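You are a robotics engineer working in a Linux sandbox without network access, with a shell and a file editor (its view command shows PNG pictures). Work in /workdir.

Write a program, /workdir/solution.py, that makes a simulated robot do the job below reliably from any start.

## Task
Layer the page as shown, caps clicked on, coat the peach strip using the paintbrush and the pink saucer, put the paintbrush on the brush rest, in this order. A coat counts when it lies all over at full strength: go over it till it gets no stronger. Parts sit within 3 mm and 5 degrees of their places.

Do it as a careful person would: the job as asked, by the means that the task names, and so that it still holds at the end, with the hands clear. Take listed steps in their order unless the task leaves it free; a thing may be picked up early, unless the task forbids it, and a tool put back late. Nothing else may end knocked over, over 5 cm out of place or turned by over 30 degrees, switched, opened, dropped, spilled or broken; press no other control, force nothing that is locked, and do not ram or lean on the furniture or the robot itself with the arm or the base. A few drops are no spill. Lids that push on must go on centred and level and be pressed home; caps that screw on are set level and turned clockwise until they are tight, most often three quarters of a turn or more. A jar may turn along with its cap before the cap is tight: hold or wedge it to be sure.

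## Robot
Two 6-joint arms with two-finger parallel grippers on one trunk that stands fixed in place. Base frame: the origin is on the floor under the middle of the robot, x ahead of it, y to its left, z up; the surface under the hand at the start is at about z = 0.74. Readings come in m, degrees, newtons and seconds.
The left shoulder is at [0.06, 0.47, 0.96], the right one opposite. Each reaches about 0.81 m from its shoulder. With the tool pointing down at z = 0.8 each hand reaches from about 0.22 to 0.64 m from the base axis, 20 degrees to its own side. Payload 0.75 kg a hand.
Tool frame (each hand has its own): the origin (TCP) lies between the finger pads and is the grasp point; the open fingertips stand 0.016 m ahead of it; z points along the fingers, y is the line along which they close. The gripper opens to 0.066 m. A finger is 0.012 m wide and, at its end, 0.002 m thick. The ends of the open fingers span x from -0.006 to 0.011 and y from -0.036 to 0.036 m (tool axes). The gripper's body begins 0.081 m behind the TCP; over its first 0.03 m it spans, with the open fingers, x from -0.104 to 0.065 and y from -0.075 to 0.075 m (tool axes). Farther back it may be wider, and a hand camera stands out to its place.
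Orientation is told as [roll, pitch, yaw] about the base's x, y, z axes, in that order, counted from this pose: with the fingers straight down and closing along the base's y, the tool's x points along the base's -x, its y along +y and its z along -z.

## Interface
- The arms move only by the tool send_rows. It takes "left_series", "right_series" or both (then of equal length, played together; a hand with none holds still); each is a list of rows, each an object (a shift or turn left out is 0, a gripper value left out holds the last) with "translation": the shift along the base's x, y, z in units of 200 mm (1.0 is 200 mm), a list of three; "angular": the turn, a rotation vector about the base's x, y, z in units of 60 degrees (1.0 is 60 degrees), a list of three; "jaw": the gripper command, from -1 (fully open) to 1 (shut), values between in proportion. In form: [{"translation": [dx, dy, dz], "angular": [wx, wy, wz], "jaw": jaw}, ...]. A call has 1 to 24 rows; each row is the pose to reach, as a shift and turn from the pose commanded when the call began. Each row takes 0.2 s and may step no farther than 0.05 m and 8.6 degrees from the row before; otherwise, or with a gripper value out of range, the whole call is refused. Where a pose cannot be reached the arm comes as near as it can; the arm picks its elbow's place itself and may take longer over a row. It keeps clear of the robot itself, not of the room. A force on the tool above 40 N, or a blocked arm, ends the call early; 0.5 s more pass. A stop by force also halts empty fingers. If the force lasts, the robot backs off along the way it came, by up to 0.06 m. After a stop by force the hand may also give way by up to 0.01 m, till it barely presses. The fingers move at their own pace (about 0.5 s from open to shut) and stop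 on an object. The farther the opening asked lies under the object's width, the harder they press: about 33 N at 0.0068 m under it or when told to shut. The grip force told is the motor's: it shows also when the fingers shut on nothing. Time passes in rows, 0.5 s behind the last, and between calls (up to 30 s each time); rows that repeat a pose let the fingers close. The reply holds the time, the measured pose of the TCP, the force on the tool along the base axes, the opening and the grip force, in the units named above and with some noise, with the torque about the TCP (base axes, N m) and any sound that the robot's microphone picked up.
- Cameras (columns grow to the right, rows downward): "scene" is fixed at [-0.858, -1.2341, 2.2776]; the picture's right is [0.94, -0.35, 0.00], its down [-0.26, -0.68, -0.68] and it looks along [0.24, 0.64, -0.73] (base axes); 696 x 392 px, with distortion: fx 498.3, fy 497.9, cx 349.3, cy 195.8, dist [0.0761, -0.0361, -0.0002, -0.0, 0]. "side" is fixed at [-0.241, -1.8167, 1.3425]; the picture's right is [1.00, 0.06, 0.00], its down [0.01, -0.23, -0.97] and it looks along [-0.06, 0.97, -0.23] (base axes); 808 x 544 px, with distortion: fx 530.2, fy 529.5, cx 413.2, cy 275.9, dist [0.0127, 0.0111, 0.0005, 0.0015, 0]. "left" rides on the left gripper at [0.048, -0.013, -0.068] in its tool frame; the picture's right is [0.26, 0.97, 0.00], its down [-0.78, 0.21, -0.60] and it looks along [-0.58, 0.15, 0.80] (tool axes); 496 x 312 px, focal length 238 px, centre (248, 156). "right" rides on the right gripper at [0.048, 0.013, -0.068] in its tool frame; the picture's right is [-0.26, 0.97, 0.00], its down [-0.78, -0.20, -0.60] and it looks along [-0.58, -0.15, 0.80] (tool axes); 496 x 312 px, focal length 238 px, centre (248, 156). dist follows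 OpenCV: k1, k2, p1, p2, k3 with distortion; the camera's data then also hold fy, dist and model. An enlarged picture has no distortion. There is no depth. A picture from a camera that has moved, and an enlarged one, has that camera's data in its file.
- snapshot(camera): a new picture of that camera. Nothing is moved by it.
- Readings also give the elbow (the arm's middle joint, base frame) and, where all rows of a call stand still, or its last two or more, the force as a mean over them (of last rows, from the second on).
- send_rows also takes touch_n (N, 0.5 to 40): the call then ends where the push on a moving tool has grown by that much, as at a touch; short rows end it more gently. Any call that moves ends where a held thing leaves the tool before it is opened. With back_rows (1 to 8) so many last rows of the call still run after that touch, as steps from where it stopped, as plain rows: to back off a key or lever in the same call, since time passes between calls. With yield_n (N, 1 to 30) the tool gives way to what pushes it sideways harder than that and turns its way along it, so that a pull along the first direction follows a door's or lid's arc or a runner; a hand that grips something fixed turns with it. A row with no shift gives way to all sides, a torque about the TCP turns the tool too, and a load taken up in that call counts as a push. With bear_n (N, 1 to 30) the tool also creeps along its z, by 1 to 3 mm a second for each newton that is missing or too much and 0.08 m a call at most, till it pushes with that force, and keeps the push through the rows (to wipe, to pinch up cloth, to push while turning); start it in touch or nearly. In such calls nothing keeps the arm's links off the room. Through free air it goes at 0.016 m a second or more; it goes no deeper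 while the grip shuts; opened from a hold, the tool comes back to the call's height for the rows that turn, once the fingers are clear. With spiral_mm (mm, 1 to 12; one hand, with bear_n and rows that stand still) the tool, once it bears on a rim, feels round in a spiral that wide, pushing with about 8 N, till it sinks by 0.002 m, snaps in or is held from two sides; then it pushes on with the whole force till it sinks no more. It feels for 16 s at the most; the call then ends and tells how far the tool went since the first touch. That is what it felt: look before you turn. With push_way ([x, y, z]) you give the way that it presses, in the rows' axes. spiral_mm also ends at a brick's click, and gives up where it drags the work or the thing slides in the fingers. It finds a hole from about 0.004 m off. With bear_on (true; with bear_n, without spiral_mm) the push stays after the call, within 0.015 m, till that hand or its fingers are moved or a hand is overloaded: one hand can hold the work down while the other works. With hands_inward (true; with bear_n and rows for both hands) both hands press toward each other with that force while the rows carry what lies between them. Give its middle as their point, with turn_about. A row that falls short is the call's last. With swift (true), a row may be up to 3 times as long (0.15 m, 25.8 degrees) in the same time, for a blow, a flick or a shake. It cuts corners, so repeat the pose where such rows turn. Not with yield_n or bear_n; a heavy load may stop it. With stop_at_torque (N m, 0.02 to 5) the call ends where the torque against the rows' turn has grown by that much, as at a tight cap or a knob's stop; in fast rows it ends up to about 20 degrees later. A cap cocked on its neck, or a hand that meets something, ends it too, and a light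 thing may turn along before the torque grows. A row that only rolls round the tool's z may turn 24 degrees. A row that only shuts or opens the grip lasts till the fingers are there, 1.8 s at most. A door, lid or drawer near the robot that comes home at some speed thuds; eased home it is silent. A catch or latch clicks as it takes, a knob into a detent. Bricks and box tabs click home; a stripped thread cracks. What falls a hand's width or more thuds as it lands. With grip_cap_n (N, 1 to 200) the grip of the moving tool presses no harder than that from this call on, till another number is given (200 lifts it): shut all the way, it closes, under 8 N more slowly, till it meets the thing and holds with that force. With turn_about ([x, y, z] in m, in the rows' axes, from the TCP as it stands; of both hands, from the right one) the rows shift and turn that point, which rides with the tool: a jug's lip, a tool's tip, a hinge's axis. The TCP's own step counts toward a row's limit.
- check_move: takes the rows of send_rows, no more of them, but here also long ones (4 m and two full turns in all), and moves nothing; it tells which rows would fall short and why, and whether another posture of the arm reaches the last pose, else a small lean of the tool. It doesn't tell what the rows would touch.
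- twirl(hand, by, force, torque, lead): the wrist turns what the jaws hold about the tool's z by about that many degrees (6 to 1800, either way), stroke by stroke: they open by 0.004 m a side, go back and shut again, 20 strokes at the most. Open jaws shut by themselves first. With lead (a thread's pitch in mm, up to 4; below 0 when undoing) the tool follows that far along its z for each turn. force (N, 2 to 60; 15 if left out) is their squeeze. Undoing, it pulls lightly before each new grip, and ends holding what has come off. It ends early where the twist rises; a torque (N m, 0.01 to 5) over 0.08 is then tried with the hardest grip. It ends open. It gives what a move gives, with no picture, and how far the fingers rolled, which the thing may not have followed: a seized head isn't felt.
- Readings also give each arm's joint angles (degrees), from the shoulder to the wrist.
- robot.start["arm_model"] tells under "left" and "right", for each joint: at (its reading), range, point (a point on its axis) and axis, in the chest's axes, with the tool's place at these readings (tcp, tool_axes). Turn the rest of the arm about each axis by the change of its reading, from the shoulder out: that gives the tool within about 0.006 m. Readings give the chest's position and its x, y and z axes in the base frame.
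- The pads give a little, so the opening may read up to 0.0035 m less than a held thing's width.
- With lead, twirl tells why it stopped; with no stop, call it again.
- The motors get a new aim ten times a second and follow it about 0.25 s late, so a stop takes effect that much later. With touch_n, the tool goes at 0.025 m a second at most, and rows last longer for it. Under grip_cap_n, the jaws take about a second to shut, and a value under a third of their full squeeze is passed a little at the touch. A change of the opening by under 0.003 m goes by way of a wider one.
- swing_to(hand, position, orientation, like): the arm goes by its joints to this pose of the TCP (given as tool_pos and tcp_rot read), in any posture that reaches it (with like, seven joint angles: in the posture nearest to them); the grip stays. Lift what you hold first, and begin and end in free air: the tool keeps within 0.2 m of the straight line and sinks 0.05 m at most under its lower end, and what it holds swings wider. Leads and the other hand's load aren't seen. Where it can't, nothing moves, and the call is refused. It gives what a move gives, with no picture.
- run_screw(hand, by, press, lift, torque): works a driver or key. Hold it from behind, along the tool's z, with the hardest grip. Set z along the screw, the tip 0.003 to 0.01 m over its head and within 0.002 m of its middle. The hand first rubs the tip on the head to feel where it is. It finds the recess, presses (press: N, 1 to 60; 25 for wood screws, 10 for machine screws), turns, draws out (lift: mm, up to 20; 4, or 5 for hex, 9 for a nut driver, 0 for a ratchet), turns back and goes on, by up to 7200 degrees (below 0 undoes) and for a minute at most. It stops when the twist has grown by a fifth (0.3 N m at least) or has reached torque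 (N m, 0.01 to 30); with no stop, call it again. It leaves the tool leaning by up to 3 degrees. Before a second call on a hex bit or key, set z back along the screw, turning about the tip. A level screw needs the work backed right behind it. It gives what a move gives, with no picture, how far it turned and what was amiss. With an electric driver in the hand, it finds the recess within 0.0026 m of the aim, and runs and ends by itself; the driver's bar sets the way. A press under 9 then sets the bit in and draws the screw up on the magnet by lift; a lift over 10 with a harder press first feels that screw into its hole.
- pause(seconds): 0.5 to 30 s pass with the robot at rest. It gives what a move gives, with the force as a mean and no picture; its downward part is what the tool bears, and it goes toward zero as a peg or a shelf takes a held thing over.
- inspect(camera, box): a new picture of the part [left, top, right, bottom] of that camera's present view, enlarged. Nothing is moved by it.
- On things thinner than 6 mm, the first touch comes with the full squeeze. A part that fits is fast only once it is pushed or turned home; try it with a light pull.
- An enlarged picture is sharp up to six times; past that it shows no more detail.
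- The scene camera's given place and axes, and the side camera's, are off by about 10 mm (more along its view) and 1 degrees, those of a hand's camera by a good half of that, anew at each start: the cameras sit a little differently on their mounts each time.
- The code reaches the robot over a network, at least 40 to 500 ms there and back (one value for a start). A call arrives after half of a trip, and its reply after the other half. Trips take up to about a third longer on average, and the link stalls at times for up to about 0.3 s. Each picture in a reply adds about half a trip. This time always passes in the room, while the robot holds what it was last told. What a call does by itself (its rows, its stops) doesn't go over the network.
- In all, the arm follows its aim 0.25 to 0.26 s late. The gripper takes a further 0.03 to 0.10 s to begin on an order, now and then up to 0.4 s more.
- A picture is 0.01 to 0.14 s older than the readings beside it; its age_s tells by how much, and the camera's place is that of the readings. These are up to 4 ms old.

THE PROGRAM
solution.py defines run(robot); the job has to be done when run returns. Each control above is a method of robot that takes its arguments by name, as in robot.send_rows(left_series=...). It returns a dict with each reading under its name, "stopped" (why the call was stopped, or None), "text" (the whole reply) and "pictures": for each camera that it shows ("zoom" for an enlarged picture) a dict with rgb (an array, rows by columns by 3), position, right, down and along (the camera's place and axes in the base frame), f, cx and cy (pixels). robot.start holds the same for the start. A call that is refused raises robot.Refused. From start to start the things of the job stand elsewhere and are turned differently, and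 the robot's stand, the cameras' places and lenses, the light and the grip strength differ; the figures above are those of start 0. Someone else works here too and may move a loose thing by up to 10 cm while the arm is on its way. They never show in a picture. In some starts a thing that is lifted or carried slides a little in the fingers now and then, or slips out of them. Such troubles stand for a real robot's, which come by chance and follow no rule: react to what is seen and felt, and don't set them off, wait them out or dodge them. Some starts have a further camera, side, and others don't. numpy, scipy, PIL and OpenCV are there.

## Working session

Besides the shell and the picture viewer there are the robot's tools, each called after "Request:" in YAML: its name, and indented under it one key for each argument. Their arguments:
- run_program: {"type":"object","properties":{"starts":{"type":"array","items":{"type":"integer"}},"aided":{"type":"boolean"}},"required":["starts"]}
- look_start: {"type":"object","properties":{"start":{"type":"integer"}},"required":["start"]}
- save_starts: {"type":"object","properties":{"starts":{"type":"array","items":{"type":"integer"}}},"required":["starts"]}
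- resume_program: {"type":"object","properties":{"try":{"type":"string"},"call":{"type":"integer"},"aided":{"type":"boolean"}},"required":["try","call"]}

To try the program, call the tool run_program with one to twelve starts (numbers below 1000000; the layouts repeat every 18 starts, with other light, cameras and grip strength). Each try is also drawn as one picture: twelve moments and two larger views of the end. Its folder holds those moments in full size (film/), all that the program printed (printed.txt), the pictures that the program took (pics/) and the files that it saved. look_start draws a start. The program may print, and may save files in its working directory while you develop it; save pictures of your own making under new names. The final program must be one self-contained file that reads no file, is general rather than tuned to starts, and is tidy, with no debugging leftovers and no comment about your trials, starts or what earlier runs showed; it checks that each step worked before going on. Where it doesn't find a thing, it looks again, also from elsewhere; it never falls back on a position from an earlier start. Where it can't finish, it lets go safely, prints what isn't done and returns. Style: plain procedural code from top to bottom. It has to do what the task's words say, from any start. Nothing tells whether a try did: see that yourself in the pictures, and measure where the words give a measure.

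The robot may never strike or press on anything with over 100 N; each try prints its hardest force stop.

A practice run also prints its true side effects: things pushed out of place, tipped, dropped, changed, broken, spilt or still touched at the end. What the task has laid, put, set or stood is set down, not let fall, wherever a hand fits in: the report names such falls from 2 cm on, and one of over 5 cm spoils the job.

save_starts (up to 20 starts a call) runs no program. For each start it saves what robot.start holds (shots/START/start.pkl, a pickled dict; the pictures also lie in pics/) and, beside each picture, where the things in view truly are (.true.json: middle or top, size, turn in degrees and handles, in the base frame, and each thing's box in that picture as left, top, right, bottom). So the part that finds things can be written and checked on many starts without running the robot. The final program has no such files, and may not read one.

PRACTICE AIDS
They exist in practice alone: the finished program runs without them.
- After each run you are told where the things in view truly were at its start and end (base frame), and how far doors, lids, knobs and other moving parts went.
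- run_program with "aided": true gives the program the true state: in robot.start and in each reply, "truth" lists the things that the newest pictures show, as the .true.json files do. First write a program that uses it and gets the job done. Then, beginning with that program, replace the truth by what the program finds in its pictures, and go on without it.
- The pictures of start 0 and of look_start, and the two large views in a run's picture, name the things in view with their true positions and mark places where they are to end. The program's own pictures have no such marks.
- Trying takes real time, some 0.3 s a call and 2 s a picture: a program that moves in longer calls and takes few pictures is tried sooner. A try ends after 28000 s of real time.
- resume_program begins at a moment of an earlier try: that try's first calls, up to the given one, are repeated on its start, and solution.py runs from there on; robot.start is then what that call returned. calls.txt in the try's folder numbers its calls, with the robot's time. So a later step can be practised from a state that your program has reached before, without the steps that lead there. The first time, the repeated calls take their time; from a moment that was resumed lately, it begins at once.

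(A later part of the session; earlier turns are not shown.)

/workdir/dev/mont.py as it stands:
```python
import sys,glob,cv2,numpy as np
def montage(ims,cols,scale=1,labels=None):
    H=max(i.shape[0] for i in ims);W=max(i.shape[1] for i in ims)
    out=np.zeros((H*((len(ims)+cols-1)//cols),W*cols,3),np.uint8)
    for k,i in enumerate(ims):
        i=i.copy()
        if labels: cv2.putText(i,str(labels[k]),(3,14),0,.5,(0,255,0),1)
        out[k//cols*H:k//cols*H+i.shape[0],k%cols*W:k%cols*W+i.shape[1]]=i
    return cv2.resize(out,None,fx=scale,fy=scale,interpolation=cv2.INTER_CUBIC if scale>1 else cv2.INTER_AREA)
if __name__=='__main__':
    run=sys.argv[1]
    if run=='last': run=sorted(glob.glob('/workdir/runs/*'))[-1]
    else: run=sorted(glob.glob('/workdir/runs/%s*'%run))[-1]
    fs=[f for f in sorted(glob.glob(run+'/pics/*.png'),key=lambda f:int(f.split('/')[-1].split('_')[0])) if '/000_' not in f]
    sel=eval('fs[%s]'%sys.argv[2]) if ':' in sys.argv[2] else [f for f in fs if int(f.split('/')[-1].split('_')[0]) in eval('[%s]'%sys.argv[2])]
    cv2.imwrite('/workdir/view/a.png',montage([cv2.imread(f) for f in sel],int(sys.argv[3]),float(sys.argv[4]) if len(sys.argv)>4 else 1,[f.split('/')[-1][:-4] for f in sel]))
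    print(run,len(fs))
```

```bash
cd /workdir; ls; ls src dev; wc -l src/*.py; ls runs | tail -20
```

```text
dev
pics
runs
shots
solution.py
src
start0
view
dev:
an0.py
an1.py
an10.py
an2.py
an3.py
an4.py
an5.py
an6.py
an7.py
an8.py
an9.py
base0.py
cal0.pkl
cal0x.pkl
e1.py
e2.py
e3.py
e4.py
e5.py
hooks.py
lay.py
lib.py
mk.sh
mont.py
plot.py
ptools.py
t1.py
t10.py
t2.py
t3.py
t4.py
t5.py
t6.py
t7.py
t8.py
t9.py
x1.py
x10.py
x11.py
x12.py
x13.py
x14.py
x15.py
x16.py
x17.py
x2.py
x3.py
x4.py
x5.py
x6.py
x7.py
x8.py
x9.py

src:
10_geometry.py
20_arm.py
30_vision.py
40_calibration.py
  100 src/10_geometry.py
  225 src/20_arm.py
  217 src/30_vision.py
  121 src/40_calibration.py
  663 total
025_start0
026_start0
027_start0
028_start0
029_start0
030_start0
031_start0
032_start0
033_start0
034_start0
035_start0
036_start18
036_start19
036_start20
036_start21
036_start22
036_start23
036_start24
036_start25
036_start26
```

```bash
cd /workdir; cat src/10_geometry.py src/20_arm.py
```

```text
"""Layer the journal page, cap its posts, coat the peach strip and lay the brush on its rest.

Places are kept in the board's frame: its origin lies on the table under the middle of the page,
x runs along the strips, away from the robot, and z up. Each arm finds this frame, and the errors
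of its own joints and camera, by fitting known outlines to the pictures of its hand camera.
"""
import cv2
import numpy as np
from scipy.ndimage import map_coordinates
from scipy.spatial.transform import Rotation

MM = 0.001
DEG = np.pi / 180
UP = np.array([0.0, 0.0, 1.0])


class Record:
    """Named values."""

    def __init__(self, **values):
        vars(self).update(values)


class Trouble(Exception):
    """A step can't be done."""


# ---------------------------------------------------------------- geometry

def rx(a):
    return np.array([[1, 0, 0], [0, np.cos(a), -np.sin(a)], [0, np.sin(a), np.cos(a)]])


def ry(a):
    return np.array([[np.cos(a), 0, np.sin(a)], [0, 1, 0], [-np.sin(a), 0, np.cos(a)]])


def rz(a):
    return np.array([[np.cos(a), -np.sin(a), 0], [np.sin(a), np.cos(a), 0], [0, 0, 1]])


def turn(vector):
    return cv2.Rodrigues(np.array(vector, float))[0]


def turn_vector(rotation):
    return Rotation.from_matrix(rotation).as_rotvec()


def pose(place=(0, 0, 0), rotation=np.eye(3)):
    result = np.eye(4)
    result[:3, :3], result[:3, 3] = rotation, place
    return result


def inverse(frame):
    return pose(-frame[:3, 3] @ frame[:3, :3], frame[:3, :3].T)


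def carry(frame, points):
    return np.asarray(points) @ frame[:3, :3].T + frame[:3, 3]


def shifted(frame, by):
    return pose(frame[:3, 3] + by, frame[:3, :3])


def nudge(six):
    return pose(six[:3], turn(six[3:]))


def difference(a, b):
    """The shift and turn from pose a to pose b, in a's axes."""
    step = inverse(a) @ b
    return np.r_[step[:3, 3], turn_vector(step[:3, :3])]


def between(a, b, step, step_turn):
    """Poses on the straight way from a (left out) to b."""
    shift, vector = b[:3, 3] - a[:3, 3], turn_vector(b[:3, :3] @ a[:3, :3].T)
    count = int(max(norm(shift) / step, norm(vector) / step_turn)) + 1
    return [pose(a[:3, 3] + shift * t, turn(vector * t) @ a[:3, :3]) for t in np.arange(1, count + 1) / count]


def norm(vectors):
    return np.linalg.norm(vectors, axis=-1)


def spread(shift_mm, turn_deg):
    """Uncertainty of a pose, as six numbers."""
    return np.r_[np.ones(3) * shift_mm * MM, np.ones(3) * turn_deg * DEG]


def heading(frame):
    return np.arctan2(frame[1, 0], frame[0, 0])


def wrap(angle, period=2 * np.pi):
    return (angle + period / 2) % period - period / 2


# ---------------------------------------------------------------- the arms

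TABLE_HEIGHT = 0.74
DOWN = np.diag([-1.0, 1.0, -1.0])
FLANGE = np.array([[0.0, 0, 1], [0, 1, 0], [-1, 0, 0]])
UPPER_ARM, FOREARM, HAND = np.hypot(0.3, 0.06), 0.3, 0.1998
LONGEST = 0.597
ELBOW_BEND = np.arctan2(0.06, 0.3)
JOINT_LOW = np.array([-170, -98, 15, -150, 14, -168]) * DEG
JOINT_HIGH = np.array([170, 66, 170, 150, 120, 168]) * DEG
FRICTION = np.array([0.14, 0.8, 0.3, 0.15, 0.2, 0.2]) * DEG
AT_REST = np.array([0, 0.4, 0, 0, 0, 0])
STIFFNESS = np.array([55, 240, 260, 45, 100, 10])
WIDEST = 0.066

world = Record()


def hand_pose(place, yaw=0.0, pitch=0.0):
    """Fingers down, closing across the heading yaw, and leaning toward that heading by pitch."""
    return pose(place, rz(yaw) @ ry(-pitch) @ DOWN)


def forward(side, q):
    """The tool's pose as seen from the shoulder."""
    base = rz(side * q[0])
    forearm = base @ ry(q[1] + q[2] - np.pi / 2)
    tool = forearm @ rx(side * q[3]) @ ry(q[4]) @ rx(side * q[5]) @ FLANGE
    return pose(base @ ry(q[1]) @ [0.06, 0, 0.3] + forearm[:, 0] * FOREARM + tool[:, 2] * HAND, tool)


def backward(side, tool):
    """Joint angles for a pose as seen from the shoulder; out of reach, the elbow comes out straight."""
    wrist = tool[:3, 3] - HAND * tool[:3, 2]
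    bend = np.arccos(np.clip((wrist @ wrist - UPPER_ARM ** 2 - FOREARM ** 2) / (2 * UPPER_ARM * FOREARM), -1, 1))
    swing = np.arctan2(wrist[1], wrist[0])
    lean = np.arctan2(np.hypot(*wrist[:2]), wrist[2]) - ELBOW_BEND
    lean -= np.arctan2(FOREARM * np.sin(bend), UPPER_ARM + FOREARM * np.cos(bend))
    rest = (rz(swing) @ ry(lean + bend + ELBOW_BEND - np.pi / 2)).T @ tool[:3, :3] @ FLANGE.T
    return np.array([side * swing, lean, bend + ELBOW_BEND, side * np.arctan2(rest[1, 0], -rest[2, 0]),
                     np.arccos(np.clip(rest[0, 0], -1, 1)), side * np.arctan2(rest[0, 1], rest[0, 2])])


def levers(side, q):
    """How the tool shifts and turns with each joint; one row to a joint."""
    tool = forward(side, q)
    moved = [forward(side, q + step) for step in np.eye(6) * 1e-4]
    return np.array([np.r_[m[:3, 3] - tool[:3, 3], turn_vector(m[:3, :3] @ tool[:3, :3].T)] for m in moved]) / 1e-4


def make_arm(name, side):
    along = np.array([-0.5762, -0.153 * side, 0.8029])
    right = np.array([-0.2561 * side, 0.9667, -0.0015])
    axes = Rotation.from_matrix(np.array([right, np.cross(along, right), along]).T).as_matrix()
    told_mount = pose([0.0475, 0.0128 * side, -0.0679 - 0.0003 * side], axes)
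    base = np.array([0.06, -0.47 * side, 0.96])
    return Record(name=name, side=side, base=base, told_mount=told_mount, mount=told_mount,
                  offsets=np.zeros(6), shoulder=base - TABLE_HEIGHT * UP, sightings=[], command=None,
                  seen_mount=None, jaw=WIDEST, focal=238.0)


def told_pose(arm):
    angles = world.reply[arm.name + "_tcp_rot"]
    return pose(world.reply[arm.name + "_tool_pos"], Rotation.from_euler("xyz", angles, degrees=True).as_matrix() @ DOWN)


def told_joints(arm):
    return backward(arm.side, shifted(told_pose(arm), -arm.base))


def tool_at(arm, q):
    """Where the tool truly is at these joint readings."""
    return shifted(forward(arm.side, q + arm.offsets), arm.shoulder)


def joints_for(arm, tool):
    return backward(arm.side, shifted(tool, -arm.shoulder)) - arm.offsets


def where(arm):
    return tool_at(arm, told_joints(arm))


def opening(arm):
    return world.reply[arm.name + "_gripper_width"]


def slack(arm, tool):
    """How far the joints are from their limits at this pose; negative where it can't be reached."""
    q = joints_for(arm, tool)
    wrist = norm(tool[:3, 3] - HAND * tool[:3, 2] - arm.shoulder)
    return min((q - JOINT_LOW).min(), (JOINT_HIGH - q).min(), (LONGEST - wrist) * 10)


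def command_for(arm, q, way=0):
    """The command that brings the joints to q against their sag and their friction, moving that way."""
    upper, fore = np.sin(q[1] + ELBOW_BEND), np.sin(q[1] + q[2])
    sag = np.array([0, -0.6 * upper - 0.85 * fore, -0.5 * fore, 0, -0.15, 0]) * DEG
    return shifted(forward(arm.side, q + sag + way * FRICTION), arm.base)


def swing(arm, q):
    """Go to these joint readings by an absolute move, after which the command is known exactly."""
    command = command_for(arm, q)
    angles = Rotation.from_matrix(command[:3, :3] @ DOWN).as_euler("xyz", degrees=True)
    world.reply = world.robot.swing_to(hand=arm.name, position=command[:3, 3].tolist(), orientation=angles.tolist(),
                                       like=np.insert(q / DEG, 2, 0).tolist())
    arm.command = command


def send(arm, commands, **options):
    """Play these commands as rows. Returns False where the robot stopped short."""
    rows = []
    for command in commands:
        rows += between(rows[-1] if rows else arm.command, command, 0.048, 8.3 * DEG)
    for first in range(0, len(rows), 24):
        part = rows[first:first + 24]
        series = [{"translation": ((row[:3, 3] - arm.command[:3, 3]) / 0.2).tolist(),
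                   "angular": (turn_vector(row[:3, :3] @ arm.command[:3, :3].T) / (60 * DEG)).tolist(),
                   "jaw": 1 - 2 * arm.jaw / WIDEST} for row in part]
        world.reply = world.robot.send_rows(**{arm.name + "_series": series}, **options)
        arm.command = part[-1]
        if world.reply["stopped"]:
            swing(arm, told_joints(arm))
            return False
    return True


def follow(arm, path, **options):
    """Run through these joint readings, one to a row, and come to rest at the last."""
    commands, last, way = [], told_joints(arm), np.zeros(6)
    for q in path:
        way = np.where(abs(q - last) > 0.02 * DEG, np.sign(q - last), way)
        commands.append(command_for(arm, q, way))
        last = q
    return send(arm, commands + [commands[-1], command_for(arm, last, AT_REST)], **options)


def move(arm, *goals, step=0.03, **options):
    """Move the tool through these poses along straight lines."""
    path, last = [], where(arm)
    for goal in goals:
        path += [joints_for(arm, tool) for tool in between(last, goal, step, 6 * DEG)]
        last = goal
    return follow(arm, path, **options)


def travel(arm, goal, height=0.09, step=0.04):
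    """Go to goal by way of that height, turning the joints evenly while up there."""
    start = where(arm)
    ends = [within_reach(arm, shifted(end, max(0, height - end[2, 3]) * UP)) for end in (start, goal)]
    first, last = (joints_for(arm, end) for end in ends)
    path = [joints_for(arm, tool) for tool in between(start, ends[0], step, 6 * DEG)]
    level = min(end[2, 3] for end in ends)
    for t in np.linspace(0, 1, 200)[1:]:
        tool, before = tool_at(arm, first + t * (last - first)), tool_at(arm, path[-1])
        tool = within_reach(arm, shifted(tool, max(0, level - tool[2, 3]) * UP))
        gap = difference(before, tool)
        if t == 1 or norm(gap[:3]) > 0.85 * step or norm(gap[3:]) > 6.5 * DEG:
            path.append(joints_for(arm, tool))
    return follow(arm, path + [joints_for(arm, tool) for tool in between(ends[1], goal, step, 6 * DEG)])


def within_reach(arm, tool):
    """The pose, drawn toward the shoulder if the arm is too short for it."""
    wrist = tool[:3, 3] - HAND * tool[:3, 2] - arm.shoulder
    most = np.sqrt(max(LONGEST ** 2 - wrist[2] ** 2, 0.01))
    return shifted(tool, wrist * [1, 1, 0] * min(0, most / norm(wrist[:2]) - 1))


def park(arm):
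    rest = hand_pose(arm.shoulder + [0.24, 0.02 * arm.side, 0.02])
    if norm(where(arm)[:3, 3] - rest[:3, 3]) > 0.03:
        travel(arm, rest, 0.16)


def off_by(arm, goal, points):
    """How far these points of the tool are from their places, sideways and (at half weight) in height."""
    gaps = carry(goal, points) - carry(where(arm), points)
    return max(norm(gaps[:, :2]).max(), abs(gaps[:, 2]).max() / 2)


def settle(arm, goal, within=0.7 * MM, points=((0, 0, 0),), tries=7):
    """Edge toward goal till these points of the tool are that near. Returns how near they are.

    The joint that lifts the upper arm sticks, so the others do the fine work.
    """
    def misses(q):
        tool = tool_at(arm, q)
        return np.r_[((carry(goal, points) - carry(tool, points)) * [1, 1, 0.5]).ravel(), difference(tool, goal)[3:] * 0.03]

    first = None
    for _ in range(tries):
        if off_by(arm, goal, points) < within:
            break
        q = told_joints(arm)
        if abs(joints_for(arm, goal) - q)[1] > 0.6 * DEG:
            move(arm, goal)
            first = None
            continue
        if first is None:
            first, change, way = backward(arm.side, shifted(arm.command, -arm.base)), np.zeros(6), np.zeros(6)
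        slopes = np.array([misses(q) - misses(q + step) for step in np.diag([1, 0, 1, 1, 1, 1]) * 1e-4]).T / 1e-4
        step = np.linalg.solve(slopes.T @ slopes + np.eye(6) * 0.03 ** 2, slopes.T @ misses(q))
        moving = abs(step) * norm(slopes.T) > 0.15 * MM
        change += moving * (step + 0.6 * FRICTION * (np.sign(step) - way))
        way = np.where(moving, np.sign(step), way)
        change[1] = -np.clip(change[2] + change[4], -0.6 * DEG, 0.6 * DEG)
        send(arm, [shifted(forward(arm.side, first + change), arm.base)])
    return off_by(arm, goal, points)


def press(arm, goal, force):
    """Go down to goal and push straight down there with about that force."""
    q = joints_for(arm, goal)
    down = -levers(arm.side, q)[:, 2]
    return send(arm, [command_for(arm, q + down * force / STIFFNESS, np.sign(down) * (abs(down) > 0.05))] * 4)


def set_jaw(arm, width, force=None):
    arm.jaw = float(np.clip(width, 0, WIDEST))
    send(arm, [arm.command], **({"grip_cap_n": force} if force else {}))
    return opening(arm)
```

```bash
cd /workdir; cat src/30_vision.py src/40_calibration.py
```

```text
# ---------------------------------------------------------------- shapes

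BOARD_TOP, PAGE_TOP, LAYER = 0.009, 0.021, 0.004
POST_X, POST_Y = 0.086, 0.040
STRIP_LENGTH = 0.2
STRIP_WIDTH = {"blue": 0.056, "black": 0.036, "peach": 0.058}
SUPPLY = (("blue", -0.15), ("blue", 0.225), ("black", 0.305), ("black", 0.375), ("peach", 0.138))
FINGER_TIP = np.array([[-1.2, 0, 16], [-1.2, 2, 16], [8.4, 0, 16], [8.4, 1.6, 16]]) * MM
FINGER_WAIST = np.array([[-11.4, 2.8, -12], [-11.4, 12, -12], [13.9, 2.8, -12], [13.9, 14.1, -12]]) * MM
FINGER_ROOT = np.array([[-21, 4, -36], [-21, 24, -36], [19.5, 4, -36], [19.5, 25, -36],
                        [-28, 4, -56], [-28, 27, -56], [26, 4, -56], [26, 27, -56]]) * MM
CUES = {"page": (0, 0, 0.7), "board": (-0.8, -0.8, 1.0), "blue": (-0.8, 0, 0.8), "peach": (0.9, 0, -0.35),
        "black": (0, -0.3, -0.7), "brass": (0.6, 0, -1.1), "finger": (-0.4, -0.4, -0.2)}
FLAT = ("blue", "black", "peach")


def block(size):
    """Points along the level edges of a box that stands on its origin."""
    along = np.linspace(-0.5, 0.5, 2 + int(max(size) / 0.05))
    ring = [(a, b) for t in along for a, b in ((t, -0.5), (t, 0.5), (-0.5, t), (0.5, t))]
    return np.array([(a, b, z) for a, b in ring for z in (0, 1)]) * size


def turned(profile, sides=24):
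    """Points of a round thing, from pairs of radius and height."""
    angles = np.arange(sides) * 2 * np.pi / sides
    return np.array([(r * np.cos(a), r * np.sin(a), z) for r, z in profile for a in angles])


def body(kind, frame, points, **more):
    return Record(kind=kind, pose=frame, points=points, **more)


def finger_points(width, side, *parts):
    return (np.vstack(parts) + [0, width / 2, 0]) * [1, side, 1]


def lay_out_board():
    world.board = body("board", pose(), block((0.3, 0.84, BOARD_TOP)))
    world.page = body("page", pose([0, -0.0015, PAGE_TOP]), block((0.21, 0.143, 0)))
    world.strips = [body(kind, pose([0, y, PAGE_TOP]), block((STRIP_LENGTH, STRIP_WIDTH[kind], LAYER)), laid=False)
                    for kind, y in SUPPLY]


# ---------------------------------------------------------------- pictures

def view_of(arm, picture):
    axes = Rotation.from_matrix(np.array([picture["right"], picture["down"], picture["along"]]).T).as_matrix()
    told = pose(picture["position"], axes) @ inverse(arm.told_mount)
    rgb = cv2.GaussianBlur(picture["rgb"].astype(np.float32), (0, 0), 0.7)
    view = Record(arm=arm, rgb=rgb, f=picture["f"], centre=np.array([picture["cx"], picture["cy"]]) - 0.5,
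                  q=backward(arm.side, shifted(told, -arm.base)), width=opening(arm))
    return place_view(view)


def place_view(view):
    """Work out where the camera was, and what its own fingers hide."""
    view.tool = tool_at(view.arm, view.q)
    view.eye = view.tool @ view.arm.mount
    hidden = np.zeros(view.rgb.shape[:2], np.uint8)
    for side in (-1, 1):
        for parts in ((FINGER_TIP, FINGER_WAIST), (FINGER_WAIST, FINGER_ROOT)):
            fill(hidden, view, carry(view.tool, finger_points(view.width, side, *parts)))
    view.fingers = cv2.dilate(hidden, np.ones((7, 7))) > 0
    return view


def look(arm, at=None, span=0.1):
    """A picture of the hand's camera; with at, one enlarged to show that span around that place."""
    if at is None:
        reply = world.robot.snapshot(camera=arm.name)
    else:
        seen = carry(inverse(where(arm) @ arm.mount), at)
        half = np.clip(arm.focal * span / seen[2], 84, 496) / 2 * np.array([1, 312 / 496])
        middle = np.clip(arm.focal * seen[:2] / seen[2] + [248, 156], half, [496, 312] - half)
        reply = world.robot.inspect(camera=arm.name, box=[int(v) for v in np.r_[middle - half, middle + half]])
    return view_of(arm, next(iter(reply["pictures"].values())))


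def project(view, points):
    seen = carry(inverse(view.eye), points)
    return view.f * seen[..., :2] / np.maximum(seen[..., 2:], MM) + view.centre


def depth(view, points):
    return (np.asarray(points) - view.eye[:3, 3]) @ view.eye[:3, 2]


def in_picture(view, pixels, margin=1):
    return ((pixels >= margin) & (pixels <= np.array(view.rgb.shape[1::-1]) - 1 - margin)).all(-1)


def sample(image, pixels, order=1):
    return map_coordinates(image, [pixels[..., 1], pixels[..., 0]], order=order, mode="nearest")


def fill(mask, view, points):
    points = points[depth(view, points) > 0.008]
    if len(points) > 2:
        cv2.fillConvexPoly(mask, cv2.convexHull(project(view, points).round().astype(np.int32)), 1)
    return mask


def from_above(view, xs, ys, height):
    """The picture spread on a level grid (rows along x), and where it shows that level."""
    grid = np.dstack([*np.meshgrid(xs, ys, indexing="ij"), np.full((len(xs), len(ys)), height)])
    pixels = project(view, grid).astype(np.float32)
    shown = in_picture(view, pixels) & (depth(view, grid) > 0.02) & ~sample(view.fingers, pixels, 0)
    return cv2.remap(view.rgb, pixels[..., 0], pixels[..., 1], cv2.INTER_LINEAR), shown


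def outline(view, points, spacing):
    """Points along the silhouette of a convex thing, with their pixels and outward normals."""
    points = points[depth(view, points) > 0.015]
    if len(points) < 4:
        return np.zeros((0, 3)), np.zeros((0, 2)), np.zeros((0, 2))
    ring = cv2.convexHull(project(view, points).astype(np.float32), returnPoints=False)[:, 0]
    corners = points[np.r_[ring, ring[0]]]
    pixels, depths = project(view, corners), depth(view, corners)
    sides = np.diff(pixels, axis=0)
    run = np.r_[0, np.cumsum(norm(sides))]
    at = np.arange(spacing / 2, run[-1], spacing)
    i = np.searchsorted(run, at) - 1
    t = ((at - run[i]) / norm(sides)[i])[:, None]
    deep = t * depths[i, None] / (t * depths[i, None] + (1 - t) * depths[i + 1, None])
    found = pixels[i] + t * sides[i]
    keep = in_picture(view, found, 3)
    normals = sides[i, ::-1] * [1, -1] / norm(sides)[i, None]
    return (corners[i] + deep * (corners[i + 1] - corners[i]))[keep], found[keep], normals[keep]


def behind(view, points, things):
    """Which of these points lie behind the box around one of the things."""
    hidden = np.zeros(len(points), bool)
    for thing in things:
        into = inverse(thing.pose)
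        eye = carry(into, view.eye[:3, 3])
        rays = carry(into, points) - eye + 1e-9
        bounds = np.array([thing.points.min(0) - [MM, MM, 0], thing.points.max(0) + [MM, MM, 0]])
        cuts = (bounds[:, None] - eye) / rays
        enter, leave = cuts.min(0).max(1), cuts.max(0).min(1)
        hidden |= (enter < leave) & (enter < 1 - 0.7 * MM / norm(rays)) & (leave > 0)
    return hidden


def trace(view, thing, frame, reach, covers):
    """Seek the thing's edges within reach (pixels) of its silhouette at that pose.

    Returns the silhouette's points, the pixels found for them, their normals and how many were sought.
    """
    points, pixels, normals = outline(view, carry(frame, thing.points), 4)
    if thing.kind == "finger":
        free = carry(inverse(frame), points)[:, 2] > FINGER_WAIST[0, 2] + 2 * MM
    else:
        back = carry(thing.pose @ inverse(frame), points)
        free = ~sample(view.fingers, pixels, 0) & ~behind(view, back, [c for c in covers if c is not thing])
    if thing.kind in FLAT:
        rise = thing.points[:, 2].max() - carry(inverse(frame), points)[:, 2:]
        free &= ((pixels - project(view, points + rise * frame[:3, 2])) * normals).sum(1) < 1
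    points, pixels, normals = points[free], pixels[free], normals[free]
    steps = np.arange(-reach - 1, reach + 1.1, 0.5)
    cue = sample(view.rgb @ np.float32(CUES[thing.kind]), pixels[:, None] + steps[:, None] * normals[:, None])
    cue = np.maximum.accumulate(cue[:, ::-1], axis=1)[:, ::-1]
    drop = cue[:, :-2] - cue[:, 2:]
    best = drop.argmax(1) if len(drop) else np.zeros(0, int)
    i = np.flatnonzero((best > 0) & (best < drop.shape[1] - 1) & (drop.max(1, initial=0) > 4))
    before, peak, after = (drop[i, best[i] + k] for k in (-1, 0, 1))
    out = steps[best[i] + 1] + 0.25 * (before - after) / (before - 2 * peak + after - 1e-6)
    return points[i], pixels[i] + out[:, None] * normals[i], normals[i], len(points)


def align(pairs, frame, doubt, reach, covers=()):
    """Move things as one, about frame and within doubt, till their outlines fit; pairs holds (view, thing).

    Returns the move, its information matrix, the number of edge points that fit and their share.
    """
    moved = np.eye(4)
    for reach in [reach] + [r for r in (30, 20, 13, 9, 6, 4, 3, 2) if r <= reach]:
        traces = [(view, *trace(view, thing, moved @ thing.pose, reach, covers)) for view, thing in pairs]
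        traces = [(view, carry(inverse(moved), points), *rest) for view, points, *rest in traces]
        for _ in range(4):
            misses, slopes, now = [], [], moved @ frame
            for view, points, pixels, normals, _ in traces:
                points = carry(moved, points)
                shown = project(view, points)
                inward = -((shown - view.centre) * normals).sum(1, keepdims=True)
                pull = np.hstack([view.f * normals, inward]) / depth(view, points)[:, None]
                pull = pull @ view.eye[:3, :3].T @ now[:3, :3]
                misses.append(((pixels - shown) * normals).sum(1))
                slopes.append(np.hstack([pull, np.cross(carry(inverse(now), points), pull)]))
            misses, slopes = np.concatenate(misses), np.vstack(slopes)
            weights = 1 / (1 + (misses / (0.3 + reach / 6)) ** 2)
            information = slopes.T @ (slopes * weights[:, None])
            step = np.linalg.solve(information + np.diag(doubt ** -2),
                                   slopes.T @ (weights * misses) - difference(frame, now) / doubt ** 2)
            moved = now @ nudge(step) @ inverse(frame)
    fitting = int((abs(misses) < 1).sum())
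    return Record(moved=moved, information=information, count=fitting,
                  share=fitting / max(1, sum(found[-1] for found in traces)))


def locate(views, thing, doubt, reach, covers=()):
    """Fit one thing to the views; the result also holds its pose."""
    fit = align([(view, thing) for view in views], thing.pose, doubt, reach, covers)
    fit.pose = fit.moved @ thing.pose
    return fit



def locate_held(view, thing, grip, reach=9):
    """Fit a thing in the fingers, which grip it at about that pose. The result also holds the true grip."""
    thing.pose = view.tool @ inverse(grip)
    fit = align([(view, thing)], view.tool, np.array([3 * MM, 0.6 * MM, 3 * MM, DEG, 4 * DEG, DEG]), reach)
    fit.pose = fit.moved @ thing.pose
    fit.grip = inverse(fit.pose) @ view.tool
    return fit

# ---------------------------------------------------------------- calibration

TOUR = {"left": ((-0.14, 0.25, 0.20, 0, -10), (-0.13, 0.10, 0.13, 35, 5), (-0.07, 0.14, 0.13, -50, 15),
                 (0.0, 0.04, 0.22, -25, 0), (-0.08, 0.02, 0.12, -45, 30), (-0.14, 0.02, 0.2, -15, -15)),
        "right": ((-0.13, -0.05, 0.22, 10, -12), (-0.13, -0.06, 0.11, -20, 5), (-0.07, -0.07, 0.12, 50, 25),
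                  (0.08, -0.12, 0.2, 25, -10), (0.02, -0.26, 0.2, 80, -20), (0.08, -0.38, 0.22, 0, -20),
                  (-0.13, -0.42, 0.22, 0, -20), (-0.13, -0.24, 0.22, 0, -20))}


def find_board(view):
    """Match the pattern of page and strips to the view. Returns the move from where it was expected."""
    cell = 0.005
    xs, ys = np.arange(-0.4, 0.9, cell), np.arange(-0.9, 0.9, cell)
    top, shown = from_above(view, xs, ys, PAGE_TOP)
    red, green, blue = cv2.split(cv2.blur(top, (3, 3)))
    level = np.median(green[shown]) if shown.any() else 128
    classes = np.dstack([blue - red > 8, (blue > level) & (abs(red - blue) < 0.16 * red),
                         (green < level) & (red > blue) & (red < 1.75 * blue)])
    classes = ((classes - 0.4) * shown[..., None]).astype(np.float32)
    best = (-np.inf, None)
    for yaw in np.arange(-18, 19, 3) * DEG:
        pattern = np.zeros((110, 190, 3), np.float32)
        layers = [(world.board, (0, 0, 0.4)), (world.page, (0, 1, 0))]
        for thing, weight in layers + [(s, (2 * (s.kind == "blue"), 0, 0)) for s in world.strips]:
            cells = carry(pose(rotation=rz(yaw)) @ thing.pose, thing.points)[:, 1::-1] / cell + [95, 55]
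            cv2.fillConvexPoly(pattern, cv2.convexHull(cells.round().astype(np.int32)), weight)
        _, score, _, (column, row) = cv2.minMaxLoc(cv2.matchTemplate(classes, pattern, cv2.TM_CCORR))
        if score > best[0]:
            best = (score, pose([xs[row + 55], ys[column + 95], 0], rz(yaw)))
    return best[1]


def landmarks():
    return [world.board, world.page] + [strip for strip in world.strips if strip.kind != "black"]


def sight(view, reach=6, doubt=spread(3, 1), least=60):
    """Find the camera's true pose from the landmarks, and calibrate the arm anew with it."""
    fit = align([(view, thing) for thing in landmarks()], view.eye, doubt, reach, landmarks() + world.strips)
    if fit.count < least or fit.share < 0.35:
        return False
    unsure = np.linalg.inv(fit.information / 4 + np.diag(doubt ** -2))
    view.arm.sightings.append((view.q, inverse(fit.moved) @ view.eye, unsure))
    calibrate(view.arm)
    place_view(view)
    return True


def calibrate(arm):
    """Fit the joints' offsets, the shoulder's place and the camera's mount to all sightings, the newest above all."""
    weights = [np.linalg.inv(np.linalg.cholesky(unsure + np.diag(spread(0.5, 0.12) ** 2)))
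               for _, _, unsure in arm.sightings[:-1]]
    weights.append(np.linalg.inv(np.linalg.cholesky(arm.sightings[-1][2] + np.diag(spread(0.15, 0.06) ** 2))))
    height = arm.base[2] - TABLE_HEIGHT

    seen_mount, mount_weight = arm.seen_mount

    def misses(x):
        mount = seen_mount @ nudge(x[9:])
        found = [weight @ difference(eye, shifted(forward(arm.side, q + x[:6]), x[6:9]) @ mount)
                 for (q, eye, _), weight in zip(arm.sightings, weights)]
        return np.r_[np.concatenate(found), x[:6] / (3 * DEG), (x[8] - height) / 0.005, mount_weight @ x[9:]]

    x, trust = np.r_[arm.offsets, arm.shoulder, difference(seen_mount, arm.mount)], np.ones(6 * len(weights) + 13)
    for _ in range(6):
        now = misses(x)
        slopes = np.array([misses(x + step) - now for step in np.eye(len(x)) * 1e-5]).T / 1e-5
        step = np.linalg.lstsq(slopes * trust[:, None], -now * trust, rcond=None)[0]
        x = x + step
        trust[:-13] = np.repeat((1 + (misses(x)[:-13].reshape(-1, 6) ** 2).sum(1) / 20) ** -0.5, 6)
        if abs(step).max() < 1e-4 and trust.min() > 0.7:
            break
    arm.offsets, arm.shoulder, arm.mount = x[:6], x[6:9], seen_mount @ nudge(x[9:])


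def fit_mount(arm, views):
    """Find where the camera sits on the hand from the outlines of the fingers at several openings."""
    best = None
    for shift in np.vstack([np.zeros(3), np.eye(3), -np.eye(3)]) * 8 * MM:
        arm.mount = shifted(arm.told_mount, shift)
        pairs = [(place_view(view), body("finger", view.tool, finger_points(view.width, side, FINGER_TIP, FINGER_WAIST)))
                 for view in views for side in (-1, 1)]
        fit = align(pairs, views[0].eye, spread(8, 0.7), 30)
        if best is None or fit.count > best[0].count:
            best = (fit, inverse(views[0].tool) @ inverse(fit.moved) @ views[0].eye)
        if fit.share > 0.85:
            break
    fit, arm.mount = best
    arm.seen_mount = (arm.mount, np.linalg.cholesky(fit.information + np.diag(spread(8, 0.7) ** -2)).T)
    return fit.share > 0.7


def find_self(arm, view):
    """A sighting for an arm that isn't calibrated yet."""
    if arm.sightings and sight(view, 13, spread(20, 3), 80):
        return True
    view.eye = inverse(find_board(view)) @ view.eye
    return sight(view, 13, spread(30, 6), 100)


def calibrate_arm(arm):
    """Find the board and the arm's own errors. Returns the views taken on the way."""
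    for ahead, across in ((0.27, 0.42), (0.33, 0.42), (0.27, 0.28), (0.33, 0.55), (0.22, 0.5)):
        travel(arm, hand_pose(arm.shoulder + [ahead, across * arm.side, 0.0]), 0.2)
        views = []
        for width in (0.012, 0.038, WIDEST):
            set_jaw(arm, width)
            views.append(look(arm))
        if fit_mount(arm, views) and find_self(arm, place_view(views[-1])):
            break
    else:
        raise Trouble("the %s camera doesn't find the board" % arm.name)
    views = views[-1:]
    for x, y, z, yaw, pitch in TOUR[arm.name]:
        travel(arm, within_reach(arm, hand_pose([x, y, z], yaw * DEG, pitch * DEG)))
        views.append(look(arm))
        find_self(arm, views[-1])
    if len(arm.sightings) < 4:
        raise Trouble("the %s camera loses sight of the board" % arm.name)
    return [place_view(view) for view in views]
```

```bash
cd /workdir; cat dev/mk.sh dev/hooks.py dev/lib.py dev/x17.py dev/x4.py; ls src; cat src/00*
```

```text
#!/bin/bash
# mk.sh [experiment] : assemble solution.py
cd /workdir; if [ -z "$1" ]; then cat src/*.py > solution.py; else cat src/*.py dev/hooks.py dev/$1.py > solution.py; fi; python3 -c "import ast;ast.parse(open('solution.py').read())"

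# ================= debug hooks
import pickle, copy, time, os
import sys,types
_m=types.ModuleType('rec'); _m.Record=Record; Record.__module__='rec'; sys.modules['rec']=_m
np.set_printoptions(precision=4,suppress=True,linewidth=200)
DBG=Record(n=0,calls=0,views=[],truth=None)
class Spy:
    def __init__(s,r): s.r=r; s.start=r.start; s.Refused=r.Refused
    def __getattr__(s,k):
        f=getattr(s.r,k)
        def g(**a):
            r=f(**a); DBG.calls+=1
            if 'truth' in r: DBG.truth=r['truth']
            if r.get('stopped'): print('  [%d] STOPPED'%DBG.calls,r['stopped'])
            for l in r.get('text','').split('\n'):
                if any(w in l.lower() for w in('sound','heard','click','thud')): print('  [%d]'%DBG.calls,l[:200])
            return r
        return g
_view_of=view_of
def view_of(arm,picture):
    v=_view_of(arm,picture); v.n=DBG.calls
    w=copy.deepcopy({k:x for k,x in vars(world).items() if k not in('robot','reply','views')}) if getattr(DBG,'deep',0) else None
    pickle.dump(dict(picture=picture,arm=arm,width=v.width,world=w,truth=DBG.truth),open('v%04d.pkl'%DBG.calls,'wb'))
    return v
_sight=sight
def sight(view,*a,**k):
    e=view.eye.copy(); ok=_sight(view,*a,**k); arm=view.arm
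    d=difference(e,arm.sightings[-1][1]) if ok else np.zeros(6); d2=difference(view.eye,arm.sightings[-1][1]) if ok else d
    print('  [%d] sight'%view.n,arm.name,ok,(d[:3]*1e3).round(1),(d[3:]/DEG).round(2),'left',(d2[:3]*1e3).round(1),(d2[3:]/DEG).round(2)); return ok
def showcal(arm): print(arm.name,'off',(arm.offsets/DEG).round(2),'sh',arm.shoulder.round(4),'mount',((arm.mount-arm.told_mount)[:3,3]*1e3).round(1),(turn_vector(arm.mount[:3,:3]@arm.told_mount[:3,:3].T)/DEG).round(2))
def ckpt(name=''):
    print('CKPT',name,DBG.calls); pickle.dump({k:x for k,x in vars(world).items() if k!='robot'},open('ckpt%d.pkl'%DBG.calls,'wb'))
def restore(robot,run,n):
    import glob
    vars(world).update(pickle.load(open(glob.glob('/workdir/runs/%s*/ckpt%d.pkl'%(run,n))[0],'rb'))); world.robot=Spy(robot); DBG.calls=n
def truth(name,cam='scene'):
    r=world.robot.snapshot(camera=cam)
    for t in r.get('truth',[]):
        if name in t['name']: print('   T',t['name'],t.get('centre'),t.get('yaw'),t.get('tilt'),t.get('foot_top_z'),t.get('now',''))
def state(arm,tag=''):
    r=world.reply; T=where(arm); print('  [%d]'%DBG.calls,tag,(T[:3,3]*1e3).round(1),'F',r[arm.name+'_ft_force'],r.get(arm.name+'_mean force'),'w',opening(arm),r[arm.name+'_finger_force'])
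import glob,json,pickle,sys,time,__main__
exec(''.join(open(f).read() for f in sorted(glob.glob('/workdir/src/*.py'))))
import sys,types
_m=types.ModuleType('rec'); _m.Record=Record; Record.__module__='rec'; sys.modules['rec']=_m
from mont import montage
np.set_printoptions(precision=4,suppress=True,linewidth=200)
def draw(view,things,covers=None,sc=1,fingers=False,reach=3):
    im=cv2.resize(view.rgb[...,::-1].clip(0,255).astype(np.uint8),None,fx=sc,fy=sc,interpolation=cv2.INTER_CUBIC)
    for t in things:
        for u in outline(view,carry(t.pose,t.points),5/sc)[1]: cv2.circle(im,tuple(np.int32((u+.5)*sc)),0 if sc>1 else 1,(0,255,0),-1)
        if covers is not None:
            for u in trace(view,t,t.pose,reach,covers)[1]: cv2.circle(im,tuple(np.int32((u+.5)*sc)),1,(0,0,255),-1)
    if fingers: e=cv2.Canny(cv2.resize(view.fingers.astype(np.uint8)*255,None,fx=sc,fy=sc),50,100)>0; im[e]=(255,0,255)
    cv2.putText(im,str(getattr(view,'n','')),(3,14),0,.5,(0,255,255),1)
    return im
def rundir(run): return sorted(glob.glob('/workdir/runs/%s*'%run))[-1]
def loadview(run,n,arm=None):
    d=pickle.load(open(rundir(run)+'/v%04d.pkl'%n,'rb'))
    if d.get('world'): vars(world).update(d['world'])
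    a=arm or d['arm']; world.reply={a.name+'_gripper_width':d['width']}; v=view_of(a,d['picture']); v.n=n; v.truth=d['truth']; return v
def nums(run): return [int(f[-8:-4]) for f in sorted(glob.glob(rundir(run)+'/v*.pkl'))]
def show(ims,cols=3,sc=1,name='a'): cv2.imwrite('/workdir/view/%s.png'%name,montage(ims,cols,sc))
def showcal(arm): print(arm.name,'off',(arm.offsets/DEG).round(2),'sh',arm.shoulder.round(4),'mount',((arm.mount-arm.told_mount)[:3,3]*1e3).round(1),(turn_vector(arm.mount[:3,:3]@arm.told_mount[:3,:3].T)/DEG).round(2))
def six(d): return np.r_[d[:3]*1e3,d[3:]/DEG].round(2)
def run(robot):
    import io,contextlib
    world.robot=Spy(robot); world.reply=robot.start; lay_out_board()
    world.left,world.right=L,R=make_arm('left',-1),make_arm('right',1)
    with contextlib.redirect_stdout(open('log.txt','w')):
        for arm in (L,R): swing(arm,told_joints(arm))
        park(L); v=calibrate_arm(R); showcal(R); park(R); v+=calibrate_arm(L); showcal(L); park(L); world.tour=[x.n for x in v]
    ckpt(len(R.sightings)*100+len(L.sightings))
def strip(arm,s,seat,pitch=10):
    G=hand_pose([-.064,0,.016-.001],0,pitch*DEG); set_jaw(arm,min(WIDEST,STRIP_WIDTH[s.kind]+.014))
    travel(arm,shifted(s.pose@G,.03*UP))
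    move(arm,s.pose@G,step=.01); n=DBG.calls; print('settle',settle(arm,s.pose@G,1*MM)*1e3,DBG.calls-n); state(arm,'at')
    set_jaw(arm,0,10); state(arm,'gripped')
    travel(arm,shifted(seat@G,(.049-seat[2,3])*UP),.075,.03); v=look(arm)
    s.pose=v.tool@inverse(G); s.laid=None; sight(v); s.pose=v.tool@inverse(G)
    f=locate_held(v,s,G); print('held',difference(s.pose,f.pose)*1e3,f.share); G=f.grip
    holes=carry(inverse(G),[[-POST_X,0,0],[POST_X,0,0]])
    top=.041 if seat[1,3]==0 else .037
    n=DBG.calls; print('settle',settle(arm,shifted(seat@G,(top+.003-seat[2,3])*UP),points=holes)*1e3,DBG.calls-n)
    move(arm,shifted(seat@G,.003*UP),step=.004); state(arm,'down')
    set_jaw(arm,min(WIDEST,STRIP_WIDTH[s.kind]+.010)); move(arm,shifted(seat@G,.05*UP)); s.pose=seat; s.laid=True
def landmarks():
    return [world.board, world.page] + [strip for strip in world.strips if strip.kind != "black" and strip.laid is not None]
def run(robot):
    restore(robot,'012',42); L,R=world.left,world.right; S=list(world.strips)
    strip(L,S[1],pose([0,POST_Y,PAGE_TOP])); park(L)
    strip(R,S[0],pose([0,-POST_Y,PAGE_TOP])); park(R)
    strip(L,S[2],pose([0,-POST_Y,PAGE_TOP+.004]))
    strip(L,S[3],pose([0,POST_Y,PAGE_TOP+.004]))
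    strip(L,S[4],pose([0,0,PAGE_TOP+.008]))
    park(L); truth('strip'); ckpt()
10_geometry.py
20_arm.py
30_vision.py
40_calibration.pycat: 'src/00*': No such file or directory
```

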